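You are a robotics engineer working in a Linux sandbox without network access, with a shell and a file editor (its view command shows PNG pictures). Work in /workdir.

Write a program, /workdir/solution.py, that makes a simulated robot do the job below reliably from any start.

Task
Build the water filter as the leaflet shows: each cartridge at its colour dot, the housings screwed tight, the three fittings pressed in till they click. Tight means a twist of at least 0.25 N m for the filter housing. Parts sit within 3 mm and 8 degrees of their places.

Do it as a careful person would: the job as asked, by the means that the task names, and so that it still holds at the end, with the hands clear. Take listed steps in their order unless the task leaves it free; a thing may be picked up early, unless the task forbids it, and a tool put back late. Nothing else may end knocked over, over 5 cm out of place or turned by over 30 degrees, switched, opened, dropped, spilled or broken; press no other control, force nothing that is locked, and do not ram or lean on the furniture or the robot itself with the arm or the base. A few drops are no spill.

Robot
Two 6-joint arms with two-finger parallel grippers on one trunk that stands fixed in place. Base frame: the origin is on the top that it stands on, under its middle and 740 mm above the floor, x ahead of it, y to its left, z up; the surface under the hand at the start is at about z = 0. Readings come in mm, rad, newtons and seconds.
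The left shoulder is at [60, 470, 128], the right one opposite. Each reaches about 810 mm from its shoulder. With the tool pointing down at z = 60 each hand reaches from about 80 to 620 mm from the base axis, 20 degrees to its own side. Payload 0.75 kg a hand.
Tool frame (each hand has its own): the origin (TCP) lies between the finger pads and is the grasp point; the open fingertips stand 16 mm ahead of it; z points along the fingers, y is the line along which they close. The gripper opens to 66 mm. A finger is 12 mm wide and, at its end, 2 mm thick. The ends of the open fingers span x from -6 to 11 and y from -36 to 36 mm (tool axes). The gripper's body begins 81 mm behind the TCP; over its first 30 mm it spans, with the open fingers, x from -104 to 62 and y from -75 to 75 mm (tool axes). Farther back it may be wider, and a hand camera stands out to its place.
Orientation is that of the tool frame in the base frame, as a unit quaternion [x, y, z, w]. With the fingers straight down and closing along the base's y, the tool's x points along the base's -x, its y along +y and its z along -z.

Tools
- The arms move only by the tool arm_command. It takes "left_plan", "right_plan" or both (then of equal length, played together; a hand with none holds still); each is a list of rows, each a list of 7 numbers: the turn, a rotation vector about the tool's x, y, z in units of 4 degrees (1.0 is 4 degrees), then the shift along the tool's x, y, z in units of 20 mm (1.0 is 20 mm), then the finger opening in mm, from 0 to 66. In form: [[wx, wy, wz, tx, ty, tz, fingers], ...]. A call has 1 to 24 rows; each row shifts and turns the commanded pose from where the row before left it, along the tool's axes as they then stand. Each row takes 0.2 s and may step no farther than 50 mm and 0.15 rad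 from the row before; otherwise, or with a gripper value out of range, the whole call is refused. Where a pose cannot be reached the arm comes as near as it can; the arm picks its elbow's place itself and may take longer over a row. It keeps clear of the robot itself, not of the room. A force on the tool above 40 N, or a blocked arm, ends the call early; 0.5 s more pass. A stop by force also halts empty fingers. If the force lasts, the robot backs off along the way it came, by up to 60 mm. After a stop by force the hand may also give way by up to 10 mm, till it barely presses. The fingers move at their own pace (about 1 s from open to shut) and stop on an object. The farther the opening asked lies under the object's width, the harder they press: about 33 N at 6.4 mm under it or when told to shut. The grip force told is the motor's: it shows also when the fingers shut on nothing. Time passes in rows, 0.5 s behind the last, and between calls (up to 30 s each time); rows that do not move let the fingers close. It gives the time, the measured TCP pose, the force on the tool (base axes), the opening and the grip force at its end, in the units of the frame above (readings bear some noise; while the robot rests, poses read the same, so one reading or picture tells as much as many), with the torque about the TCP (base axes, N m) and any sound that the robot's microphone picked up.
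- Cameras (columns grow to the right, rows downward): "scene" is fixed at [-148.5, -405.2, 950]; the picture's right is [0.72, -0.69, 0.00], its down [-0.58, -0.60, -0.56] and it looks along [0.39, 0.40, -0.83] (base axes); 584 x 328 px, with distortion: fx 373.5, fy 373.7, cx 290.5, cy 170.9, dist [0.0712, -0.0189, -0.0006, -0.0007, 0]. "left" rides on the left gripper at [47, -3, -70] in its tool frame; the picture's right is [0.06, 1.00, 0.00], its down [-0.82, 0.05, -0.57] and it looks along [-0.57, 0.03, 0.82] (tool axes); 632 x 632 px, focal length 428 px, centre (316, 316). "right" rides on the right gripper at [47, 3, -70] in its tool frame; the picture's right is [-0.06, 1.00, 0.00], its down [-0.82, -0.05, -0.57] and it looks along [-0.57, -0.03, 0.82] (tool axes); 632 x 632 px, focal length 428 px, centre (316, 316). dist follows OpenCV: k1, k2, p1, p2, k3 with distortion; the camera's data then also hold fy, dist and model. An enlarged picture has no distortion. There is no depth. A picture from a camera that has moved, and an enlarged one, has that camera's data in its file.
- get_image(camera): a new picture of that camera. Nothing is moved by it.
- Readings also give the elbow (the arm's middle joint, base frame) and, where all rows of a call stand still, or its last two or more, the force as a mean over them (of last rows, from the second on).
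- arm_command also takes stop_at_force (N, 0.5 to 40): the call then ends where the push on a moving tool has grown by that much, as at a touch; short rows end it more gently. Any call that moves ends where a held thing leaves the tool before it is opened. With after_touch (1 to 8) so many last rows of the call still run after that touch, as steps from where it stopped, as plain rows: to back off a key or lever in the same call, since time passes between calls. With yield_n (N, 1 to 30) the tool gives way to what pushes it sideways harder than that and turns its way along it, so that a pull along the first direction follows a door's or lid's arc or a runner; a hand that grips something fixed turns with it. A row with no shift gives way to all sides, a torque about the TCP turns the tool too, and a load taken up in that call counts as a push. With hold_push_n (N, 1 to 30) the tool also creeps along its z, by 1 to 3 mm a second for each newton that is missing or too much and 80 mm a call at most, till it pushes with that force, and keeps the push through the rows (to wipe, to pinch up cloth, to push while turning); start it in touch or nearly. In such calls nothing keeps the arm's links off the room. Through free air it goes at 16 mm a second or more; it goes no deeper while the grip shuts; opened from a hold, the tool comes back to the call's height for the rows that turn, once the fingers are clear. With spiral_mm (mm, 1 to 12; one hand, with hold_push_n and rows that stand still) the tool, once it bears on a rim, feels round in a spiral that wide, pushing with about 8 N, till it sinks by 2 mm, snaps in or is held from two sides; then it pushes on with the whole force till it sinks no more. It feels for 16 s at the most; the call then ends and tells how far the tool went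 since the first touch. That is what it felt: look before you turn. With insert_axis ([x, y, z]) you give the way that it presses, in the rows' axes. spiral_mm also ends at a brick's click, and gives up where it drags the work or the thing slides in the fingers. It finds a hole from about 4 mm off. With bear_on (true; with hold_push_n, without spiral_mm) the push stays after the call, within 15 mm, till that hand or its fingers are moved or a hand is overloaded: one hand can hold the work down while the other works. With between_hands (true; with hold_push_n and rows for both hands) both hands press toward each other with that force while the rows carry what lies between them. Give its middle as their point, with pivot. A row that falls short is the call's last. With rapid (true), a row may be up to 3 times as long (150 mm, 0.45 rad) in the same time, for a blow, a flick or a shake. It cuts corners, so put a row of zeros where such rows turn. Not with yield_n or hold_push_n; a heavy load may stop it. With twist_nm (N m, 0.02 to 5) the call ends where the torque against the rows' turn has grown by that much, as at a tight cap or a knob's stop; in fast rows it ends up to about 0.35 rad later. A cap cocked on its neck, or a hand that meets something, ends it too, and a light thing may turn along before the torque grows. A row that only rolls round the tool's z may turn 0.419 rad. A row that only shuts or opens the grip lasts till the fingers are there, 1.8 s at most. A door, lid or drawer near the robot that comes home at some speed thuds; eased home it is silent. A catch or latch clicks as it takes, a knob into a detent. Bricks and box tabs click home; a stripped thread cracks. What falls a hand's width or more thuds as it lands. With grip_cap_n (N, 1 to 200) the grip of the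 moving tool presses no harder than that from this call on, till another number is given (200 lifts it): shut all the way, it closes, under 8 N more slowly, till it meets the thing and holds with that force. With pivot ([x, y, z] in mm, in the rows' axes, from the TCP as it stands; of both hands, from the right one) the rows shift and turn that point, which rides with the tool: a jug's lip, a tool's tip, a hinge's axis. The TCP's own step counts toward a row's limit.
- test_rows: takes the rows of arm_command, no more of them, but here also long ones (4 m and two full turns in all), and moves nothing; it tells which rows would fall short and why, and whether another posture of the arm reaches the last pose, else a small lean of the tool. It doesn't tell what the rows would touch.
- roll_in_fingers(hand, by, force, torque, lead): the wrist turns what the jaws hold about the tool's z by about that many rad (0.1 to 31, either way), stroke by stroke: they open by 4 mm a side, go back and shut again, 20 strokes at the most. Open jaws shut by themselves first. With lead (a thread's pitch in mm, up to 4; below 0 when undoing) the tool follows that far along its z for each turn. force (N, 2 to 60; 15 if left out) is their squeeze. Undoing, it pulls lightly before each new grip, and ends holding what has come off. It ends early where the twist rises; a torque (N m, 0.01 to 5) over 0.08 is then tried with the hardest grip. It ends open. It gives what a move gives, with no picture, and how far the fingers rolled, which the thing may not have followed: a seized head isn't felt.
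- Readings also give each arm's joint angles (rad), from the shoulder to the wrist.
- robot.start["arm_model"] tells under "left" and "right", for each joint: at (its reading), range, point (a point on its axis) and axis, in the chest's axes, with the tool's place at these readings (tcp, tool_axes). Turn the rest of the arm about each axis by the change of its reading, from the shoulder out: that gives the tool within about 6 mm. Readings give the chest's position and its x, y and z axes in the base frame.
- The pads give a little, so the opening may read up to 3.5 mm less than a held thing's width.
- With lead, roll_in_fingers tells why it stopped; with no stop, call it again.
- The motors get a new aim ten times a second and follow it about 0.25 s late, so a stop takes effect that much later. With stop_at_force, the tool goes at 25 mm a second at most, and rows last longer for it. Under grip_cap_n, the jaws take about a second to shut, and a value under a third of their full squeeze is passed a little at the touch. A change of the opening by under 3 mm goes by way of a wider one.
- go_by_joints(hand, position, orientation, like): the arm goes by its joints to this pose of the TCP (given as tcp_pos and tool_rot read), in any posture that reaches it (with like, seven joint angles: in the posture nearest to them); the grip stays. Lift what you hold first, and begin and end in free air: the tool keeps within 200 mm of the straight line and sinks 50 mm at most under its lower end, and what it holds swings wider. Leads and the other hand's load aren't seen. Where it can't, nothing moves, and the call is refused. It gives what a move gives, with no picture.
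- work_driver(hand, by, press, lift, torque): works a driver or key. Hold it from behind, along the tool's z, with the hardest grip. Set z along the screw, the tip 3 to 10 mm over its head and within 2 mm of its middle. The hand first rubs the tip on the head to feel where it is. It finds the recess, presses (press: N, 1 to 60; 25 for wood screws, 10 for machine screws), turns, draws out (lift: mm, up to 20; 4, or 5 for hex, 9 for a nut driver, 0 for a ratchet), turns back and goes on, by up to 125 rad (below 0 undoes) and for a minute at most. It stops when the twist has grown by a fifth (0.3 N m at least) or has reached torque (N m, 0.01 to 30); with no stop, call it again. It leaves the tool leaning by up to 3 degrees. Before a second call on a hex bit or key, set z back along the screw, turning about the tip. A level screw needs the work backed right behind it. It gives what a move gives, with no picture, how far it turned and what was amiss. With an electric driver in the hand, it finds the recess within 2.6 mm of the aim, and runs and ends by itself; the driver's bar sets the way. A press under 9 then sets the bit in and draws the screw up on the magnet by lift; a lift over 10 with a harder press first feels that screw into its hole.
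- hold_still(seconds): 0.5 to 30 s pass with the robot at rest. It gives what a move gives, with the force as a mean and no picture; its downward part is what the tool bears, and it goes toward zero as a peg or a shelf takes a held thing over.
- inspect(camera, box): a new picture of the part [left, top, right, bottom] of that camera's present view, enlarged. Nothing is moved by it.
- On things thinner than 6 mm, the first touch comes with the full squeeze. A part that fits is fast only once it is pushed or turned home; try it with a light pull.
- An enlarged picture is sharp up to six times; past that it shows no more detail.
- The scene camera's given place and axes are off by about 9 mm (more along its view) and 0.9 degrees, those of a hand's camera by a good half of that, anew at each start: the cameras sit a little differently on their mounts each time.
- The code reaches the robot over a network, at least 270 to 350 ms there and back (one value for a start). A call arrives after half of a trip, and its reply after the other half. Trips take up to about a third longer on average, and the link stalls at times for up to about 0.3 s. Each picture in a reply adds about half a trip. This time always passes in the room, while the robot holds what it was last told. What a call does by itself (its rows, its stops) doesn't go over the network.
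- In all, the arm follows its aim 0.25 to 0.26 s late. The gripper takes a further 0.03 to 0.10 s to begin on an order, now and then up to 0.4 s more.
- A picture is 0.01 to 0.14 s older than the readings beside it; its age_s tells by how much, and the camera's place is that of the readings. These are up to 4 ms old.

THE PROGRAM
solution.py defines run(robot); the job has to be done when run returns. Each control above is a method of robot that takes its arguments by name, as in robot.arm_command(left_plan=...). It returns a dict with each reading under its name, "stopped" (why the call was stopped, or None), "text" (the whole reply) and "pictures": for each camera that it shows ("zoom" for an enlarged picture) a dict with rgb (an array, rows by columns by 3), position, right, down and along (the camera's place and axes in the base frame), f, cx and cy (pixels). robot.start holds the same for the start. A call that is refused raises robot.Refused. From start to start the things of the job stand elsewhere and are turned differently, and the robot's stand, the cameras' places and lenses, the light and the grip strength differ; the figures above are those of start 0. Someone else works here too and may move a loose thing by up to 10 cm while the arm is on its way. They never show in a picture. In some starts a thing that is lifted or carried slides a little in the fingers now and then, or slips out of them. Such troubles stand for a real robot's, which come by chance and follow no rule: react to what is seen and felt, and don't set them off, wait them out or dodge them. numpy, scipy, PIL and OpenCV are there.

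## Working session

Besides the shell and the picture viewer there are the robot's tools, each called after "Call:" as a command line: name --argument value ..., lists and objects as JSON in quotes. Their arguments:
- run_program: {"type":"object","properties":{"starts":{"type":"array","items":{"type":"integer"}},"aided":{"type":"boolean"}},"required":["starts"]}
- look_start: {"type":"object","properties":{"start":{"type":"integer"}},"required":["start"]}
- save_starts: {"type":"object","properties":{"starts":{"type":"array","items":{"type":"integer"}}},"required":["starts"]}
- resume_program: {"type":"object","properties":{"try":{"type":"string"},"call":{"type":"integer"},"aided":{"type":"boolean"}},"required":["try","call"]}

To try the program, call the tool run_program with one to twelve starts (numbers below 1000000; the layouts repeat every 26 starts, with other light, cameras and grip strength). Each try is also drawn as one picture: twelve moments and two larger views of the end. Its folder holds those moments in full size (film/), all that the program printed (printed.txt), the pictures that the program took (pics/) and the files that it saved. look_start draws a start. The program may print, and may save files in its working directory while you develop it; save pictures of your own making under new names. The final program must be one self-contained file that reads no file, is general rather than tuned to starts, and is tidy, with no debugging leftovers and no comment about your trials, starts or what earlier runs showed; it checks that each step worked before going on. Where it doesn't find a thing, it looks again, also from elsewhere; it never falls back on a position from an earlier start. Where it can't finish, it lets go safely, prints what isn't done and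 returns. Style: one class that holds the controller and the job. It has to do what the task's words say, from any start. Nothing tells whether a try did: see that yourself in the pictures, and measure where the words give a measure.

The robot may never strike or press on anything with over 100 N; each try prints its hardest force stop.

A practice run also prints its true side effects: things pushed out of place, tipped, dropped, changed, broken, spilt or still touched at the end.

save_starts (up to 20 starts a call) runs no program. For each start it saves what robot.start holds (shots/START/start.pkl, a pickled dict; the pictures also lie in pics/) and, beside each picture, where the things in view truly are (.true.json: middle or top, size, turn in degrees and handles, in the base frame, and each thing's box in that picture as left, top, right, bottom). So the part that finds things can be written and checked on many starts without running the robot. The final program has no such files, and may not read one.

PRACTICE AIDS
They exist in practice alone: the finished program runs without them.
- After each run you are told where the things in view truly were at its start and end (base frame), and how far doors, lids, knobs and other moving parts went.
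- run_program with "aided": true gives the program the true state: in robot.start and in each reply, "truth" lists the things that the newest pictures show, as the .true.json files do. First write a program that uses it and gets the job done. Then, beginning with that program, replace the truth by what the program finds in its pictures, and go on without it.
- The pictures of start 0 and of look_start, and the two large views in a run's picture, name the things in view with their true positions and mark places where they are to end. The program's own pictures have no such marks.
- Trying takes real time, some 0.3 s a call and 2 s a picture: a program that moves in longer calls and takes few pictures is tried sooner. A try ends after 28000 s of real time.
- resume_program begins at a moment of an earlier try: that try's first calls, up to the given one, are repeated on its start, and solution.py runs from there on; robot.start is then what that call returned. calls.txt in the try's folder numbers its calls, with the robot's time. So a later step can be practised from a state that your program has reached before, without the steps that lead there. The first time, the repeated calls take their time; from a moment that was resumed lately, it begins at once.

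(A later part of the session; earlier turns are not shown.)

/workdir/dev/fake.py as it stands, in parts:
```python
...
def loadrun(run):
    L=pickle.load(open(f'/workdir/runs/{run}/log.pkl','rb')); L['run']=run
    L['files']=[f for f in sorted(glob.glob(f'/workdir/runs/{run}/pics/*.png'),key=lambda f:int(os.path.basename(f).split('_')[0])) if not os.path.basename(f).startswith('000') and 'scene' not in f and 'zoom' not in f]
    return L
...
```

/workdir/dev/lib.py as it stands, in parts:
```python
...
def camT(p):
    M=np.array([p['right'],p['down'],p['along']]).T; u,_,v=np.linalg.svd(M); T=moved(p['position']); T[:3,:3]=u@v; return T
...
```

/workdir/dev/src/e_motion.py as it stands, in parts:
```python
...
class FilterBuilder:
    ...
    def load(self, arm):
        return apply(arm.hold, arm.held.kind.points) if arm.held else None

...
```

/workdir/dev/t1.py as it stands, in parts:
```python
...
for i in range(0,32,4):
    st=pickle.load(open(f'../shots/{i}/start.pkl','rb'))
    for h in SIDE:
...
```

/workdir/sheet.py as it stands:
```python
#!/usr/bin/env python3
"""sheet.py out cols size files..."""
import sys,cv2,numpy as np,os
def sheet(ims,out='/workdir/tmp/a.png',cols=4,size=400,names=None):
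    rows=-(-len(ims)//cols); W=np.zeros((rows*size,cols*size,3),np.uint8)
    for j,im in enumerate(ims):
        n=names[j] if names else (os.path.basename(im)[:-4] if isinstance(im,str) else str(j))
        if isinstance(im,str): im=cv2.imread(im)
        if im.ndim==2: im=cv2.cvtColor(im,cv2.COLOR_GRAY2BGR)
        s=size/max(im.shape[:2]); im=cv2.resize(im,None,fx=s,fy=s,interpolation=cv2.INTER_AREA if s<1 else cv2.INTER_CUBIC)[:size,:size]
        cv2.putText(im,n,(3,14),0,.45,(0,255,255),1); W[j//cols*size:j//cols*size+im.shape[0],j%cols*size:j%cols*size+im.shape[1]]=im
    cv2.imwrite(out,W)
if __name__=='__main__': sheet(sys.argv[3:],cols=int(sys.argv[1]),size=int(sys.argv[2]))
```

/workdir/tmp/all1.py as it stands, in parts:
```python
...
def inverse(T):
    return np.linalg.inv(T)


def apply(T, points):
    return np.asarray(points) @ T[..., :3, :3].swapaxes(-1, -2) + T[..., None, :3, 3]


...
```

Call:
run_program --starts '[2,8,11,12,17,24]' --aided true

```text
start 2: the program ran to its end; ended at 29 s after 10 calls; force stops 0; side effects: none; picture: runs/011_start2/film.png
truly, at the start (base frame, mm): water filter base middle [303.0, 52.0, 26.0], turned -65.0 degrees; housing seal middle [236.0, 311.0, 31.0], turned -90.0 degrees; orange filter cartridge middle [244.0, 529.0, 50.0], turned -174.0 degrees; housing seal middle [321.0, 310.0, 31.0], turned -90.0 degrees; black filter cartridge middle [393.0, 544.0, 50.0], turned 92.0 degrees; housing seal middle [406.0, 310.0, 31.0], turned -90.0 degrees; green filter cartridge middle [236.0, 424.0, 55.0], turned -90.0 degrees; filter housing middle [231.0, -255.0, 80.0], turned -70.0 degrees; filter housing middle [336.0, -189.0, 80.0], turned 158.0 degrees; filter housing middle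 [405.0, -297.0, 80.0], turned 8.0 degrees; filter spout middle [266.0, -368.0, 25.0], turned 59.0 degrees; drain stopper middle [76.0, -294.0, 16.0], turned 84.0 degrees; cartridge board middle [321.0, 363.0, 14.0], turned -90.0 degrees; water filter leaflet middle [568.0, 60.0, 133.0], turned -90.0 degrees; housing board middle [318.0, -260.0, 10.0], turned -90.0 degrees
truly, at the end (base frame, mm): water filter base middle [303.0, 52.0, 26.0], turned -65.0 degrees; housing seal middle [236.0, 311.0, 31.0], turned -90.0 degrees; orange filter cartridge middle [244.0, 529.0, 50.0], turned -174.0 degrees; housing seal middle [321.0, 310.0, 31.0], turned -90.0 degrees; black filter cartridge middle [393.0, 544.0, 50.0], turned 92.0 degrees; housing seal middle [406.0, 310.0, 31.0], turned -90.0 degrees; green filter cartridge middle [236.0, 424.0, 55.0], turned -90.0 degrees; filter housing middle [231.0, -255.0, 80.0], turned -70.0 degrees; filter housing middle [336.0, -189.0, 80.0], turned 158.0 degrees; filter housing middle [405.0, -297.0, 80.0], turned 8.0 degrees; inlet elbow middle [560.0, -238.0, 8.0], turned 32.0 degrees; filter spout middle [266.0, -368.0, 25.0], turned 59.0 degrees; drain stopper middle [76.0, -294.0, 16.0], turned 84.0 degrees; cartridge board middle [321.0, 363.0, 14.0], turned -90.0 degrees; water filter leaflet middle [568.0, 60.0, 133.0], turned -90.0 degrees; housing board middle [318.0, -260.0, 10.0], turned -90.0 degrees
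 self.travel(arm, choice[np.argmax(novelty * bool(pictures) - norm((choice - arm.q) * JOINT_REACH, axis=1) / 400)])
    ~~~~~~~~~~~^^^^^^^^^^^^^^^^^^^^^^^^^^^^^^^^^^^^^^^^^^^^^^^^^^^^^^^^^^^^^^^^^^^^^^^^^^^^^^^^^^^^^^^^^^^^^^^^^^^^^^^
  File "solution.py", line 903, in travel
    self.drive(arm, path)
    ~~~~~~~~~~^^^^^^^^^^^
  File "solution.py", line 783, in drive
    raise Setback(f"the {arm.name} arm stopped: {stopped}")
<run_path>.Setback: the left arm stopped: stopped in row 12 (left hand): the arm was blocked (upper arm on something outside); the commanded pose is now the measured one

calls 10 pics 3 real 18 cpu 3

start 8: the program ran to its end; ended at 23 s after 6 calls; force stops 0; side effects: none; picture: runs/011_start8/film.png
truly, at the start (base frame, mm): water filter base middle [270.0, 27.0, 26.0], turned -166.0 degrees; housing seal middle [283.0, 277.0, 31.0], turned -90.0 degrees; orange filter cartridge middle [384.0, 510.0, 50.0], turned -77.0 degrees; housing seal middle [368.0, 277.0, 31.0], turned -90.0 degrees; black filter cartridge middle [553.0, 421.0, 50.0], turned 97.0 degrees; housing seal middle [453.0, 277.0, 31.0], turned -90.0 degrees; green filter cartridge middle [189.0, 367.0, 50.0], turned -113.0 degrees; filter housing middle [283.0, -250.0, 80.0], turned -90.0 degrees; filter housing middle [393.0, -246.0, 80.0], turned -96.0 degrees; filter housing middle [468.0, -294.0, 80.0], turned -104.0 degrees; inlet elbow middle [105.0, -222.0, 8.0], turned 54.0 degrees; filter spout middle [489.0, -47.0, 13.0], turned -170.0 degrees; drain stopper middle [513.0, -49.0, 9.0], turned 101.0 degrees; cartridge board middle [368.0, 330.0, 14.0], turned -90.0 degrees; water filter leaflet middle [623.0, 26.0, 133.0], turned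 -88.0 degrees; housing board middle [368.0, -310.0, 10.0], turned -90.0 degrees
truly, at the end (base frame, mm): water filter base middle [270.0, 27.0, 26.0], turned -166.0 degrees; housing seal middle [283.0, 277.0, 31.0], turned -90.0 degrees; orange filter cartridge middle [384.0, 510.0, 50.0], turned -77.0 degrees; housing seal middle [368.0, 277.0, 31.0], turned -90.0 degrees; black filter cartridge middle [553.0, 421.0, 50.0], turned 97.0 degrees; housing seal middle [453.0, 277.0, 31.0], turned -90.0 degrees; green filter cartridge middle [189.0, 367.0, 50.0], turned -113.0 degrees; filter housing middle [283.0, -250.0, 80.0], turned -90.0 degrees; filter housing middle [393.0, -246.0, 80.0], turned -96.0 degrees; filter housing middle [468.0, -294.0, 80.0], turned -104.0 degrees; inlet elbow middle [105.0, -222.0, 8.0], turned 54.0 degrees; filter spout middle [489.0, -47.0, 13.0], turned -170.0 degrees; drain stopper middle [513.0, -49.0, 9.0], turned 101.0 degrees; cartridge board middle [368.0, 330.0, 14.0], turned -90.0 degrees; housing board middle [368.0, -310.0, 10.0], turned -90.0 degrees
 self.travel(arm, choice[np.argmax(novelty * bool(pictures) - norm((choice - arm.q) * JOINT_REACH, axis=1) / 400)])
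    ~~~~~~~~~~~^^^^^^^^^^^^^^^^^^^^^^^^^^^^^^^^^^^^^^^^^^^^^^^^^^^^^^^^^^^^^^^^^^^^^^^^^^^^^^^^^^^^^^^^^^^^^^^^^^^^^^^
  File "solution.py", line 903, in travel
    self.drive(arm, path)
    ~~~~~~~~~~^^^^^^^^^^^
  File "solution.py", line 783, in drive
    raise Setback(f"the {arm.name} arm stopped: {stopped}")
<run_path>.Setback: the left arm stopped: stopped in row 14 (left hand): the arm was blocked (upper arm on something outside); the commanded pose is now the measured one

calls 6 pics 1 real 16 cpu 1

start 11: the program ran to its end; ended at 147 s after 55 calls; force stops 1, the hardest at 42 N; side effects: none; picture: runs/011_start11/film.png
truly, at the start (base frame, mm): water filter base middle [238.0, -24.0, 26.0], turned -125.0 degrees; housing seal middle [274.0, 253.0, 31.0], turned -90.0 degrees; housing seal middle [359.0, 253.0, 31.0], turned -90.0 degrees; housing seal middle [444.0, 253.0, 31.0], turned -90.0 degrees; green filter cartridge middle [242.0, 474.0, 50.0], turned 74.0 degrees; filter housing middle [249.0, -262.0, 80.0], turned -89.0 degrees; filter housing middle [335.0, -309.0, 80.0], turned 22.0 degrees; filter housing middle [419.0, -260.0, 80.0], turned -89.0 degrees; inlet elbow middle [600.0, -362.0, 8.0], turned 180.0 degrees; filter spout middle [400.0, -385.0, 89.0], turned -89.0 degrees; drain stopper middle [342.0, -467.0, 16.0], turned -22.0 degrees; housing board middle [335.0, -321.0, 10.0], turned -89.0 degrees; water filter leaflet middle [609.0, 33.0, 133.0], turned -89.0 degrees; cartridge board middle [359.0, 306.0, 14.0], turned -90.0 degrees
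truly, at the end (base frame, mm): water filter base middle [238.0, -24.0, 26.0], turned -125.0 degrees; housing seal middle [274.0, 253.0, 31.0], turned -90.0 degrees; orange filter cartridge middle [456.0, 484.0, 50.0], turned 51.0 degrees; housing seal middle [359.0, 253.0, 31.0], turned -90.0 degrees; black filter cartridge middle [444.0, 366.0, 55.0], turned -90.0 degrees; housing seal middle [444.0, 253.0, 31.0], turned -90.0 degrees; green filter cartridge middle [242.0, 474.0, 50.0], turned 74.0 degrees; filter housing middle [249.0, -262.0, 80.0], turned -89.0 degrees; filter housing middle [335.0, -309.0, 80.0], turned 22.0 degrees; filter housing middle [419.0, -260.0, 80.0], turned -89.0 degrees; inlet elbow middle [600.0, -362.0, 8.0], turned 180.0 degrees; filter spout middle [400.0, -385.0, 89.0], turned -89.0 degrees; drain stopper middle [342.0, -467.0, 16.0], turned -22.0 degrees; housing board middle [335.0, -321.0, 10.0], turned -89.0 degrees
   self.travel(arm, postures.pop(norm((np.array(postures) - arm.q) * JOINT_REACH, axis=1).argmin()))
    ~~~~~~~~~~~^^^^^^^^^^^^^^^^^^^^^^^^^^^^^^^^^^^^^^^^^^^^^^^^^^^^^^^^^^^^^^^^^^^^^^^^^^^^^^^^^^^^^^
  File "solution.py", line 903, in travel
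    self.drive(arm, path)
    ~~~~~~~~~~^^^^^^^^^^^
  File "solution.py", line 783, in drive
    raise Setback(f"the {arm.name} arm stopped: {stopped}")
<run_path>.Setback: the left arm stopped: stopped in row 4 (left hand): the force on the tool passed its limit at 42 N (the readings are from after the stop); the commanded pose is now the measured one

calls 55 pics 23 real 108 cpu 17

start 12: the program ran to its end; ended at 32 s after 10 calls; force stops 0; side effects: none; picture: runs/011_start12/film.png
truly, at the start (base frame, mm): water filter base middle [177.0, 61.0, 26.0], turned 73.0 degrees; housing seal middle [233.0, 327.0, 31.0], turned -90.0 degrees; orange filter cartridge middle [181.0, 564.0, 50.0], turned -16.0 degrees; housing seal middle [318.0, 327.0, 31.0], turned -90.0 degrees; black filter cartridge middle [403.0, 440.0, 55.0], turned -90.0 degrees; housing seal middle [403.0, 327.0, 31.0], turned -90.0 degrees; green filter cartridge middle [141.0, 295.0, 50.0], turned 115.0 degrees; filter housing middle [209.0, -172.0, 80.0], turned 15.0 degrees; filter housing middle [325.0, -199.0, 80.0], turned -74.0 degrees; filter housing middle [400.0, -212.0, 80.0], turned -180.0 degrees; inlet elbow middle [432.0, -389.0, 8.0], turned -78.0 degrees; filter spout middle [593.0, -159.0, 11.0], turned 58.0 degrees; drain stopper middle [234.0, -398.0, 16.0], turned -138.0 degrees; housing board middle [314.0, -256.0, 10.0], turned -91.0 degrees; water filter leaflet middle [566.0, 81.0, 133.0], turned -90.0 degrees; cartridge board middle [318.0, 380.0, 14.0], turned -90.0 degrees
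truly, at the end (base frame, mm): water filter base middle [177.0, 61.0, 26.0], turned 73.0 degrees; housing seal middle [233.0, 327.0, 31.0], turned -90.0 degrees; orange filter cartridge middle [181.0, 564.0, 50.0], turned -16.0 degrees; housing seal middle [318.0, 327.0, 31.0], turned -90.0 degrees; black filter cartridge middle [403.0, 440.0, 55.0], turned -90.0 degrees; housing seal middle [403.0, 327.0, 31.0], turned -90.0 degrees; green filter cartridge middle [141.0, 295.0, 50.0], turned 115.0 degrees; filter housing middle [209.0, -172.0, 80.0], turned 15.0 degrees; filter housing middle [325.0, -199.0, 80.0], turned -74.0 degrees; filter housing middle [400.0, -212.0, 80.0], turned -180.0 degrees; inlet elbow middle [432.0, -389.0, 8.0], turned -78.0 degrees; filter spout middle [593.0, -159.0, 11.0], turned 58.0 degrees; drain stopper middle [234.0, -398.0, 16.0], turned -138.0 degrees; cartridge board middle [318.0, 380.0, 14.0], turned -90.0 degrees; housing board middle [314.0, -256.0, 10.0], turned -91.0 degrees
 self.travel(arm, choice[np.argmax(novelty * bool(pictures) - norm((choice - arm.q) * JOINT_REACH, axis=1) / 400)])
    ~~~~~~~~~~~^^^^^^^^^^^^^^^^^^^^^^^^^^^^^^^^^^^^^^^^^^^^^^^^^^^^^^^^^^^^^^^^^^^^^^^^^^^^^^^^^^^^^^^^^^^^^^^^^^^^^^^
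  File "solution.py", line 903, in travel
    self.drive(arm, path)
    ~~~~~~~~~~^^^^^^^^^^^
  File "solution.py", line 783, in drive
    raise Setback(f"the {arm.name} arm stopped: {stopped}")
<run_path>.Setback: the left arm stopped: stopped in row 12 (left hand): the arm was blocked (upper arm on something outside); the commanded pose is now the measured one

calls 10 pics 3 real 24 cpu 3

start 17: the program ran to its end; ended at 160 s after 57 calls; force stops 0; side effects: none; picture: runs/011_start17/film.png
truly, at the start (base frame, mm): water filter base middle [373.0, 13.0, 26.0], turned -87.0 degrees; housing seal middle [283.0, 277.0, 31.0], turned -90.0 degrees; orange filter cartridge middle [457.0, 499.0, 50.0], turned 79.0 degrees; housing seal middle [368.0, 277.0, 31.0], turned -90.0 degrees; black filter cartridge middle [453.0, 390.0, 55.0], turned -90.0 degrees; housing seal middle [453.0, 277.0, 31.0], turned -90.0 degrees; green filter cartridge middle [333.0, 478.0, 50.0], turned 33.0 degrees; filter housing middle [237.0, -345.0, 80.0], turned 63.0 degrees; filter housing middle [361.0, -269.0, 80.0], turned -165.0 degrees; filter housing middle [439.0, -339.0, 80.0], turned -97.0 degrees; inlet elbow middle [180.0, -43.0, 8.0], turned 149.0 degrees; filter spout middle [235.0, -432.0, 19.0], turned 62.0 degrees; drain stopper middle [464.0, -99.0, 16.0], turned 110.0 degrees; cartridge board middle [368.0, 330.0, 14.0], turned -90.0 degrees; housing board middle [324.0, -335.0, 10.0], turned -96.0 degrees; water filter leaflet middle [618.0, 10.0, 133.0], turned -90.0 degrees
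truly, at the end (base frame, mm): water filter base middle [373.0, 13.0, 26.0], turned -87.0 degrees; housing seal middle [283.0, 277.0, 31.0], turned -90.0 degrees; orange filter cartridge middle [457.0, 499.0, 50.0], turned 79.0 degrees; housing seal middle [368.0, 277.0, 31.0], turned -90.0 degrees; black filter cartridge middle [453.0, 390.0, 55.0], turned -90.0 degrees; housing seal middle [453.0, 277.0, 31.0], turned -90.0 degrees; green filter cartridge middle [333.0, 478.0, 50.0], turned 33.0 degrees; filter housing middle [237.0, -345.0, 80.0], turned 63.0 degrees; filter housing middle [361.0, -269.0, 80.0], turned -165.0 degrees; filter housing middle [439.0, -339.0, 80.0], turned -97.0 degrees; filter spout middle [235.0, -432.0, 19.0], turned 62.0 degrees; drain stopper middle [464.0, -99.0, 16.0], turned 110.0 degrees; housing board middle [324.0, -335.0, 10.0], turned -96.0 degrees; cartridge board middle [368.0, 330.0, 14.0], turned -90.0 degrees
olution.py", line 937, in tour
    self.travel(arm, postures.pop(norm((np.array(postures) - arm.q) * JOINT_REACH, axis=1).argmin()))
    ~~~~~~~~~~~^^^^^^^^^^^^^^^^^^^^^^^^^^^^^^^^^^^^^^^^^^^^^^^^^^^^^^^^^^^^^^^^^^^^^^^^^^^^^^^^^^^^^^
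  File "solution.py", line 903, in travel
    self.drive(arm, path)
    ~~~~~~~~~~^^^^^^^^^^^
  File "solution.py", line 783, in drive
    raise Setback(f"the {arm.name} arm stopped: {stopped}")
<run_path>.Setback: the left arm stopped: stopped in row 11 (left hand): the arm was blocked (upper arm on something outside); the commanded pose is now the measured one

calls 57 pics 23 real 105 cpu 16

start 24: the program ran to its end; ended at 20 s after 6 calls; force stops 0; side effects: none; picture: runs/011_start24/film.png
truly, at the start (base frame, mm): water filter base middle [252.0, 36.0, 26.0], turned 3.0 degrees; housing seal middle [253.0, 244.0, 31.0], turned -88.0 degrees; orange filter cartridge middle [311.0, 515.0, 50.0], turned -124.0 degrees; housing seal middle [338.0, 247.0, 31.0], turned -88.0 degrees; black filter cartridge middle [517.0, 498.0, 50.0], turned 178.0 degrees; housing seal middle [423.0, 250.0, 31.0], turned -88.0 degrees; green filter cartridge middle [250.0, 357.0, 55.0], turned -88.0 degrees; filter housing middle [233.0, -319.0, 80.0], turned -149.0 degrees; filter housing middle [308.0, -227.0, 80.0], turned 159.0 degrees; filter housing middle [406.0, -256.0, 80.0], turned 30.0 degrees; inlet elbow middle [367.0, -94.0, 8.0], turned -56.0 degrees; filter spout middle [510.0, -491.0, 10.0], turned -9.0 degrees; drain stopper middle [583.0, -364.0, 16.0], turned -44.0 degrees; housing board middle [324.0, -287.0, 10.0], turned -94.0 degrees; cartridge board middle [337.0, 300.0, 14.0], turned -88.0 degrees; water filter leaflet middle [606.0, 2.0, 133.0], turned -94.0 degrees
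truly, at the end (base frame, mm): water filter base middle [252.0, 36.0, 26.0], turned 3.0 degrees; housing seal middle [253.0, 244.0, 31.0], turned -88.0 degrees; orange filter cartridge middle [311.0, 515.0, 50.0], turned -124.0 degrees; housing seal middle [338.0, 247.0, 31.0], turned -88.0 degrees; black filter cartridge middle [517.0, 498.0, 50.0], turned 178.0 degrees; housing seal middle [423.0, 250.0, 31.0], turned -88.0 degrees; green filter cartridge middle [250.0, 357.0, 55.0], turned -88.0 degrees; filter housing middle [233.0, -319.0, 80.0], turned -149.0 degrees; filter housing middle [308.0, -227.0, 80.0], turned 159.0 degrees; filter housing middle [406.0, -256.0, 80.0], turned 30.0 degrees; inlet elbow middle [367.0, -94.0, 8.0], turned -56.0 degrees; filter spout middle [510.0, -491.0, 10.0], turned -9.0 degrees; drain stopper middle [583.0, -364.0, 16.0], turned -44.0 degrees; cartridge board middle [337.0, 300.0, 14.0], turned -88.0 degrees; housing board middle [324.0, -287.0, 10.0], turned -94.0 degrees
 self.travel(arm, choice[np.argmax(novelty * bool(pictures) - norm((choice - arm.q) * JOINT_REACH, axis=1) / 400)])
    ~~~~~~~~~~~^^^^^^^^^^^^^^^^^^^^^^^^^^^^^^^^^^^^^^^^^^^^^^^^^^^^^^^^^^^^^^^^^^^^^^^^^^^^^^^^^^^^^^^^^^^^^^^^^^^^^^^
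  File "solution.py", line 903, in travel
    self.drive(arm, path)
    ~~~~~~~~~~^^^^^^^^^^^
  File "solution.py", line 783, in drive
    raise Setback(f"the {arm.name} arm stopped: {stopped}")
<run_path>.Setback: the left arm stopped: stopped in row 12 (left hand): the arm was blocked (upper arm on something outside); the commanded pose is now the measured one

calls 6 pics 1 real 15 cpu 1
```

```bash
cd /workdir/dev && python3 - <<'EOF'
from fake import *
for s in(2,8,11,12,17,24):
    L=loadrun(f'011_start{s}'); C=[c for c in L['calls'] if c['name']=='arm_command']; r=C[-1]['r']
    print(s,'from',C[-2]['aim']['left'],'to',C[-1]['aim']['left'],'\n   at',r['left_joint angles'],r['left_elbow'],r['left_tcp_pos'],r['left_contact_force'])
EOF
cd ..; python3 sheet.py 3 632 $(for s in 8 11 17; do ls runs/011_start$s/film/*.png | tail -2; done); ls runs/011_start8/film
```

```text
2 from [ 1.26  0.56  0.7  -0.33  1.95 -2.46] to [ 1.05 -0.71  2.21 -0.1   0.78 -2.67] 
   at [1.063, -0.681, 0.0, 2.196, -0.122, 0.792, -2.653] [-9.3, 594.4, 400.6] [223.4, 212.1, 282.3] [-1.0, -0.5, -2.2]
8 from [ 1.98 -0.62  2.33 -0.93  0.92 -2.51] to [ 1.98 -0.62  2.33 -0.93  0.92 -2.51] 
   at [1.669, -0.468, 0.0, 2.164, -0.644, 1.075, -1.791] [73.2, 551.5, 422.8] [136.3, 168.8, 233.8] [0.5, -1.2, -1.5]
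11 from [-1.07 -0.7   1.75  0.48  2.02  2.27] to [ 1.08 -0.72  1.78  0.21  1.59  2.7 ] 
   at [-1.162, -0.693, 0.0, 1.731, 0.618, 2.126, 2.164] [2.1, 336.5, 396.0] [186.8, 515.6, 376.4] [-1.4, 0.0, 0.0]
12 from [ 1.08 -0.53  2.04  0.15  0.89 -2.6 ] to [ 2.   -0.7   2.3  -0.76  1.08 -2.65] 
   at [1.765, -0.649, 0.0, 2.246, -0.559, 1.04, -2.621] [88.4, 604.7, 400.8] [98.7, 194.2, 246.3] [0.2, 1.6, -0.5]
17 from [-0.26 -0.4   1.56  0.57  1.86  1.76] to [ 1.18 -0.7   1.76  0.46  1.72  2.22] 
   at [0.604, -0.599, 0.0, 1.691, 0.517, 1.78, 2.033] [-38.8, 537.3, 411.1] [159.5, 284.0, 377.6] [0.0, -0.9, 1.1]
24 from [ 1.92 -0.53  2.16 -0.8   1.3  -0.79] to [ 1.92 -0.53  2.16 -0.8   1.3  -0.79] 
   at [1.765, -0.461, 0.0, 2.094, -0.674, 1.34, -0.588] [74.6, 546.8, 423.2] [130.1, 196.2, 249.4] [0.2, 1.0, -2.3]
00_0s.png
01_0s.png
02_8s.png
03_8s.png
04_8s.png
05_8s.png
06_19s.png
07_19s.png
08_19s.png
09_19s.png
10_23s.png
11_23s.png
```

View /workdir/tmp/a.png

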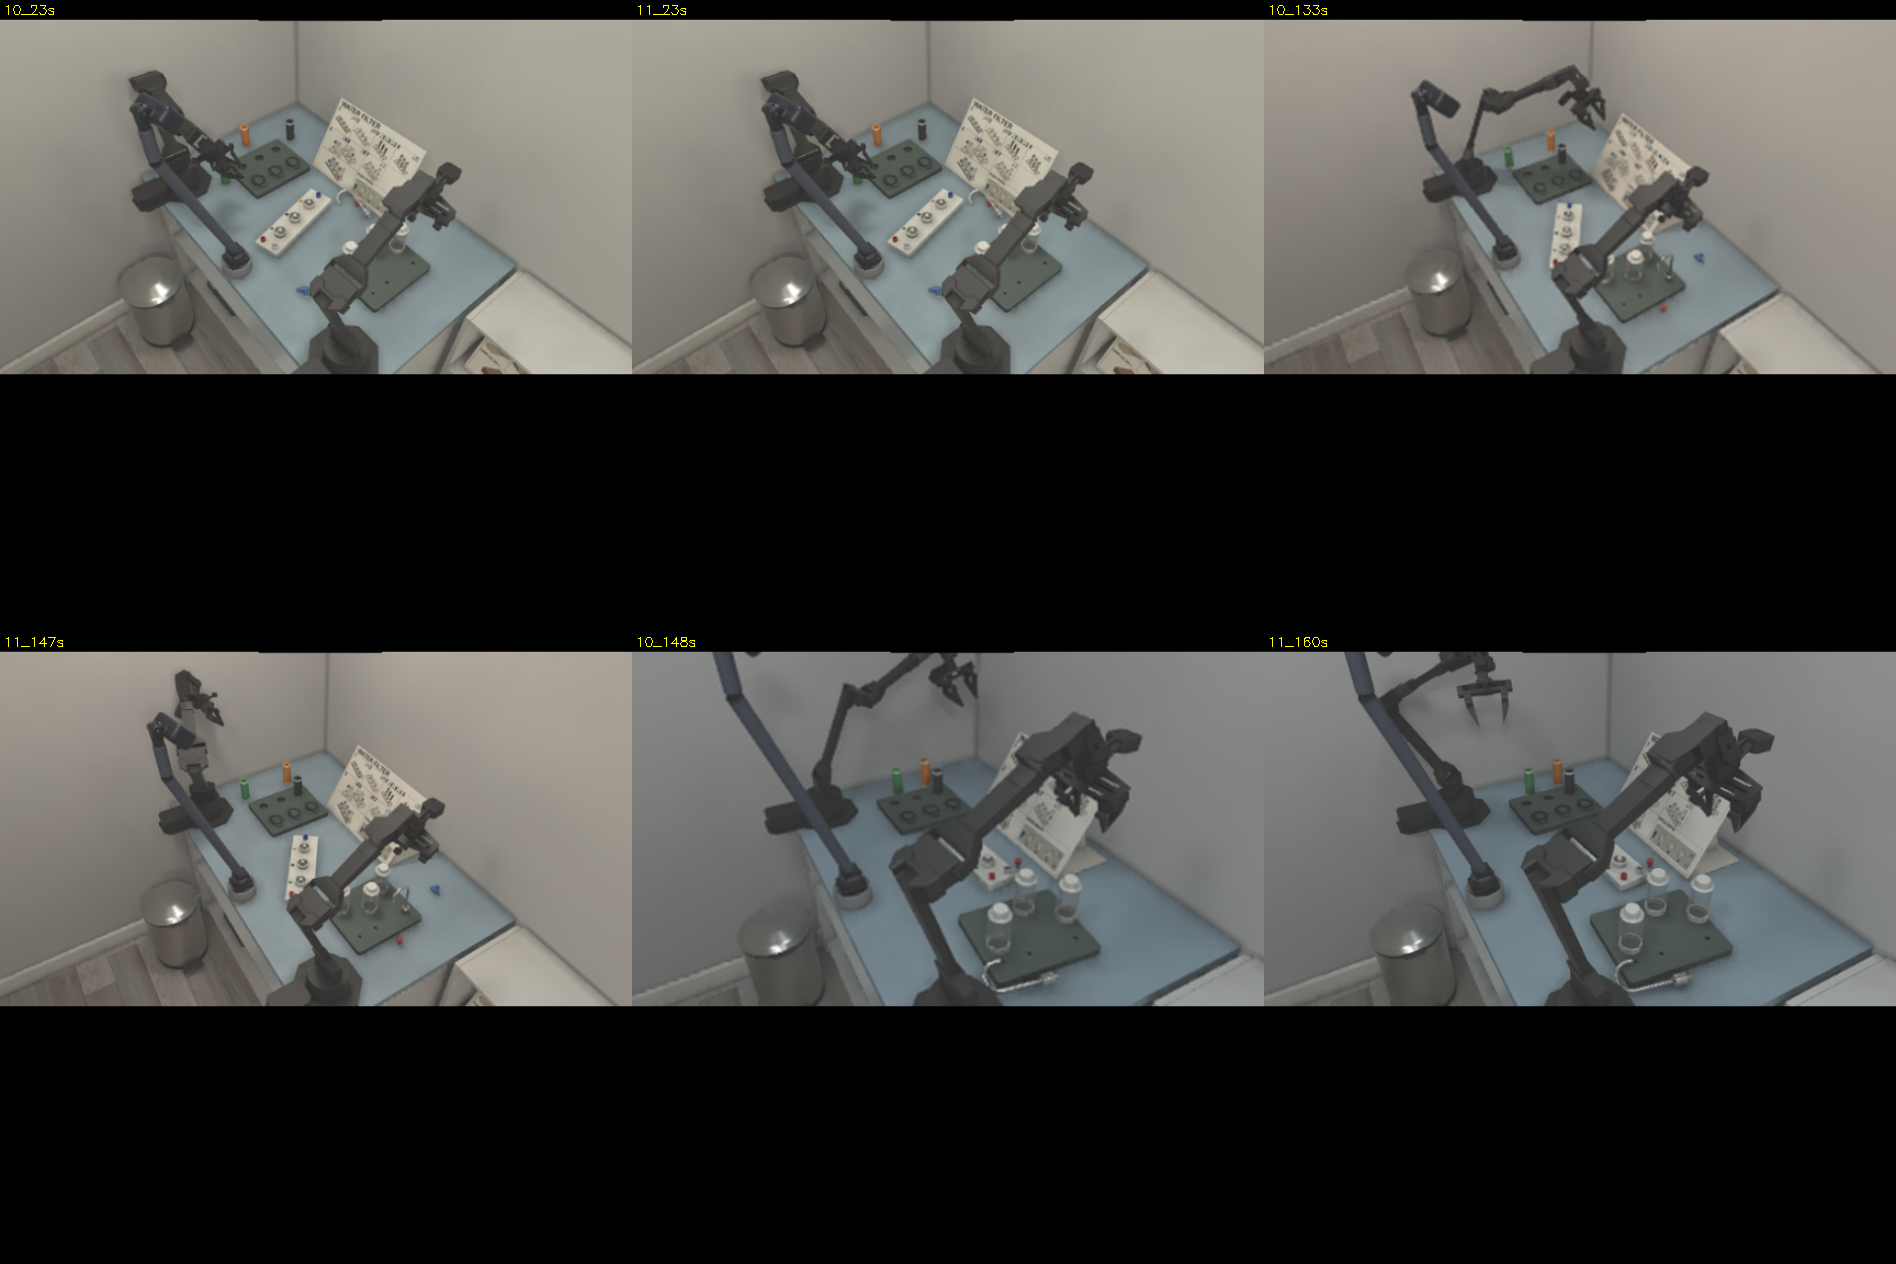

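```bash
cd /workdir/dev && cat > t3.py <<'EOF'
from fake import *
import lay
ims=[]
for i in range(26):
    st=pickle.load(open(f'../shots/{i}/start.pkl','rb')); p=st['pictures']['scene']; C=camT(p)
    x,y=np.meshgrid(np.arange(900,-200,-5.),np.arange(800,-800,-5.),indexing='ij'); P=apply(inverse(C),np.stack([x,y,0*x],-1).reshape(-1,3))
    U=cv2.projectPoints(P,np.zeros(3),np.zeros(3),np.array([[p['f'],0,p['cx']],[0,p.get('fy',p['f']),p['cy']],[0,0,1]]),np.array(p['dist'],float))[0].reshape(*x.shape,2).astype(np.float32)
    im=cv2.remap(p['rgb'][...,::-1].copy(),U,None,cv2.INTER_LINEAR)
    for k in(600,-600): cv2.line(im,((800-k)//5,0),((800-k)//5,999),(0,255,255))
    for k in(700,0): cv2.line(im,(0,(900-k)//5),(999,(900-k)//5),(0,255,255))
    cv2.putText(im,str(i),(3,14),0,.5,(0,255,255)); ims.append(im)
ims+=[0*im]*4; cv2.imwrite('../tmp/a.png',np.vstack([np.hstack(ims[k:k+6]) for k in range(0,30,6)]))
EOF
python3 t3.py
```

```text
(no output)
```

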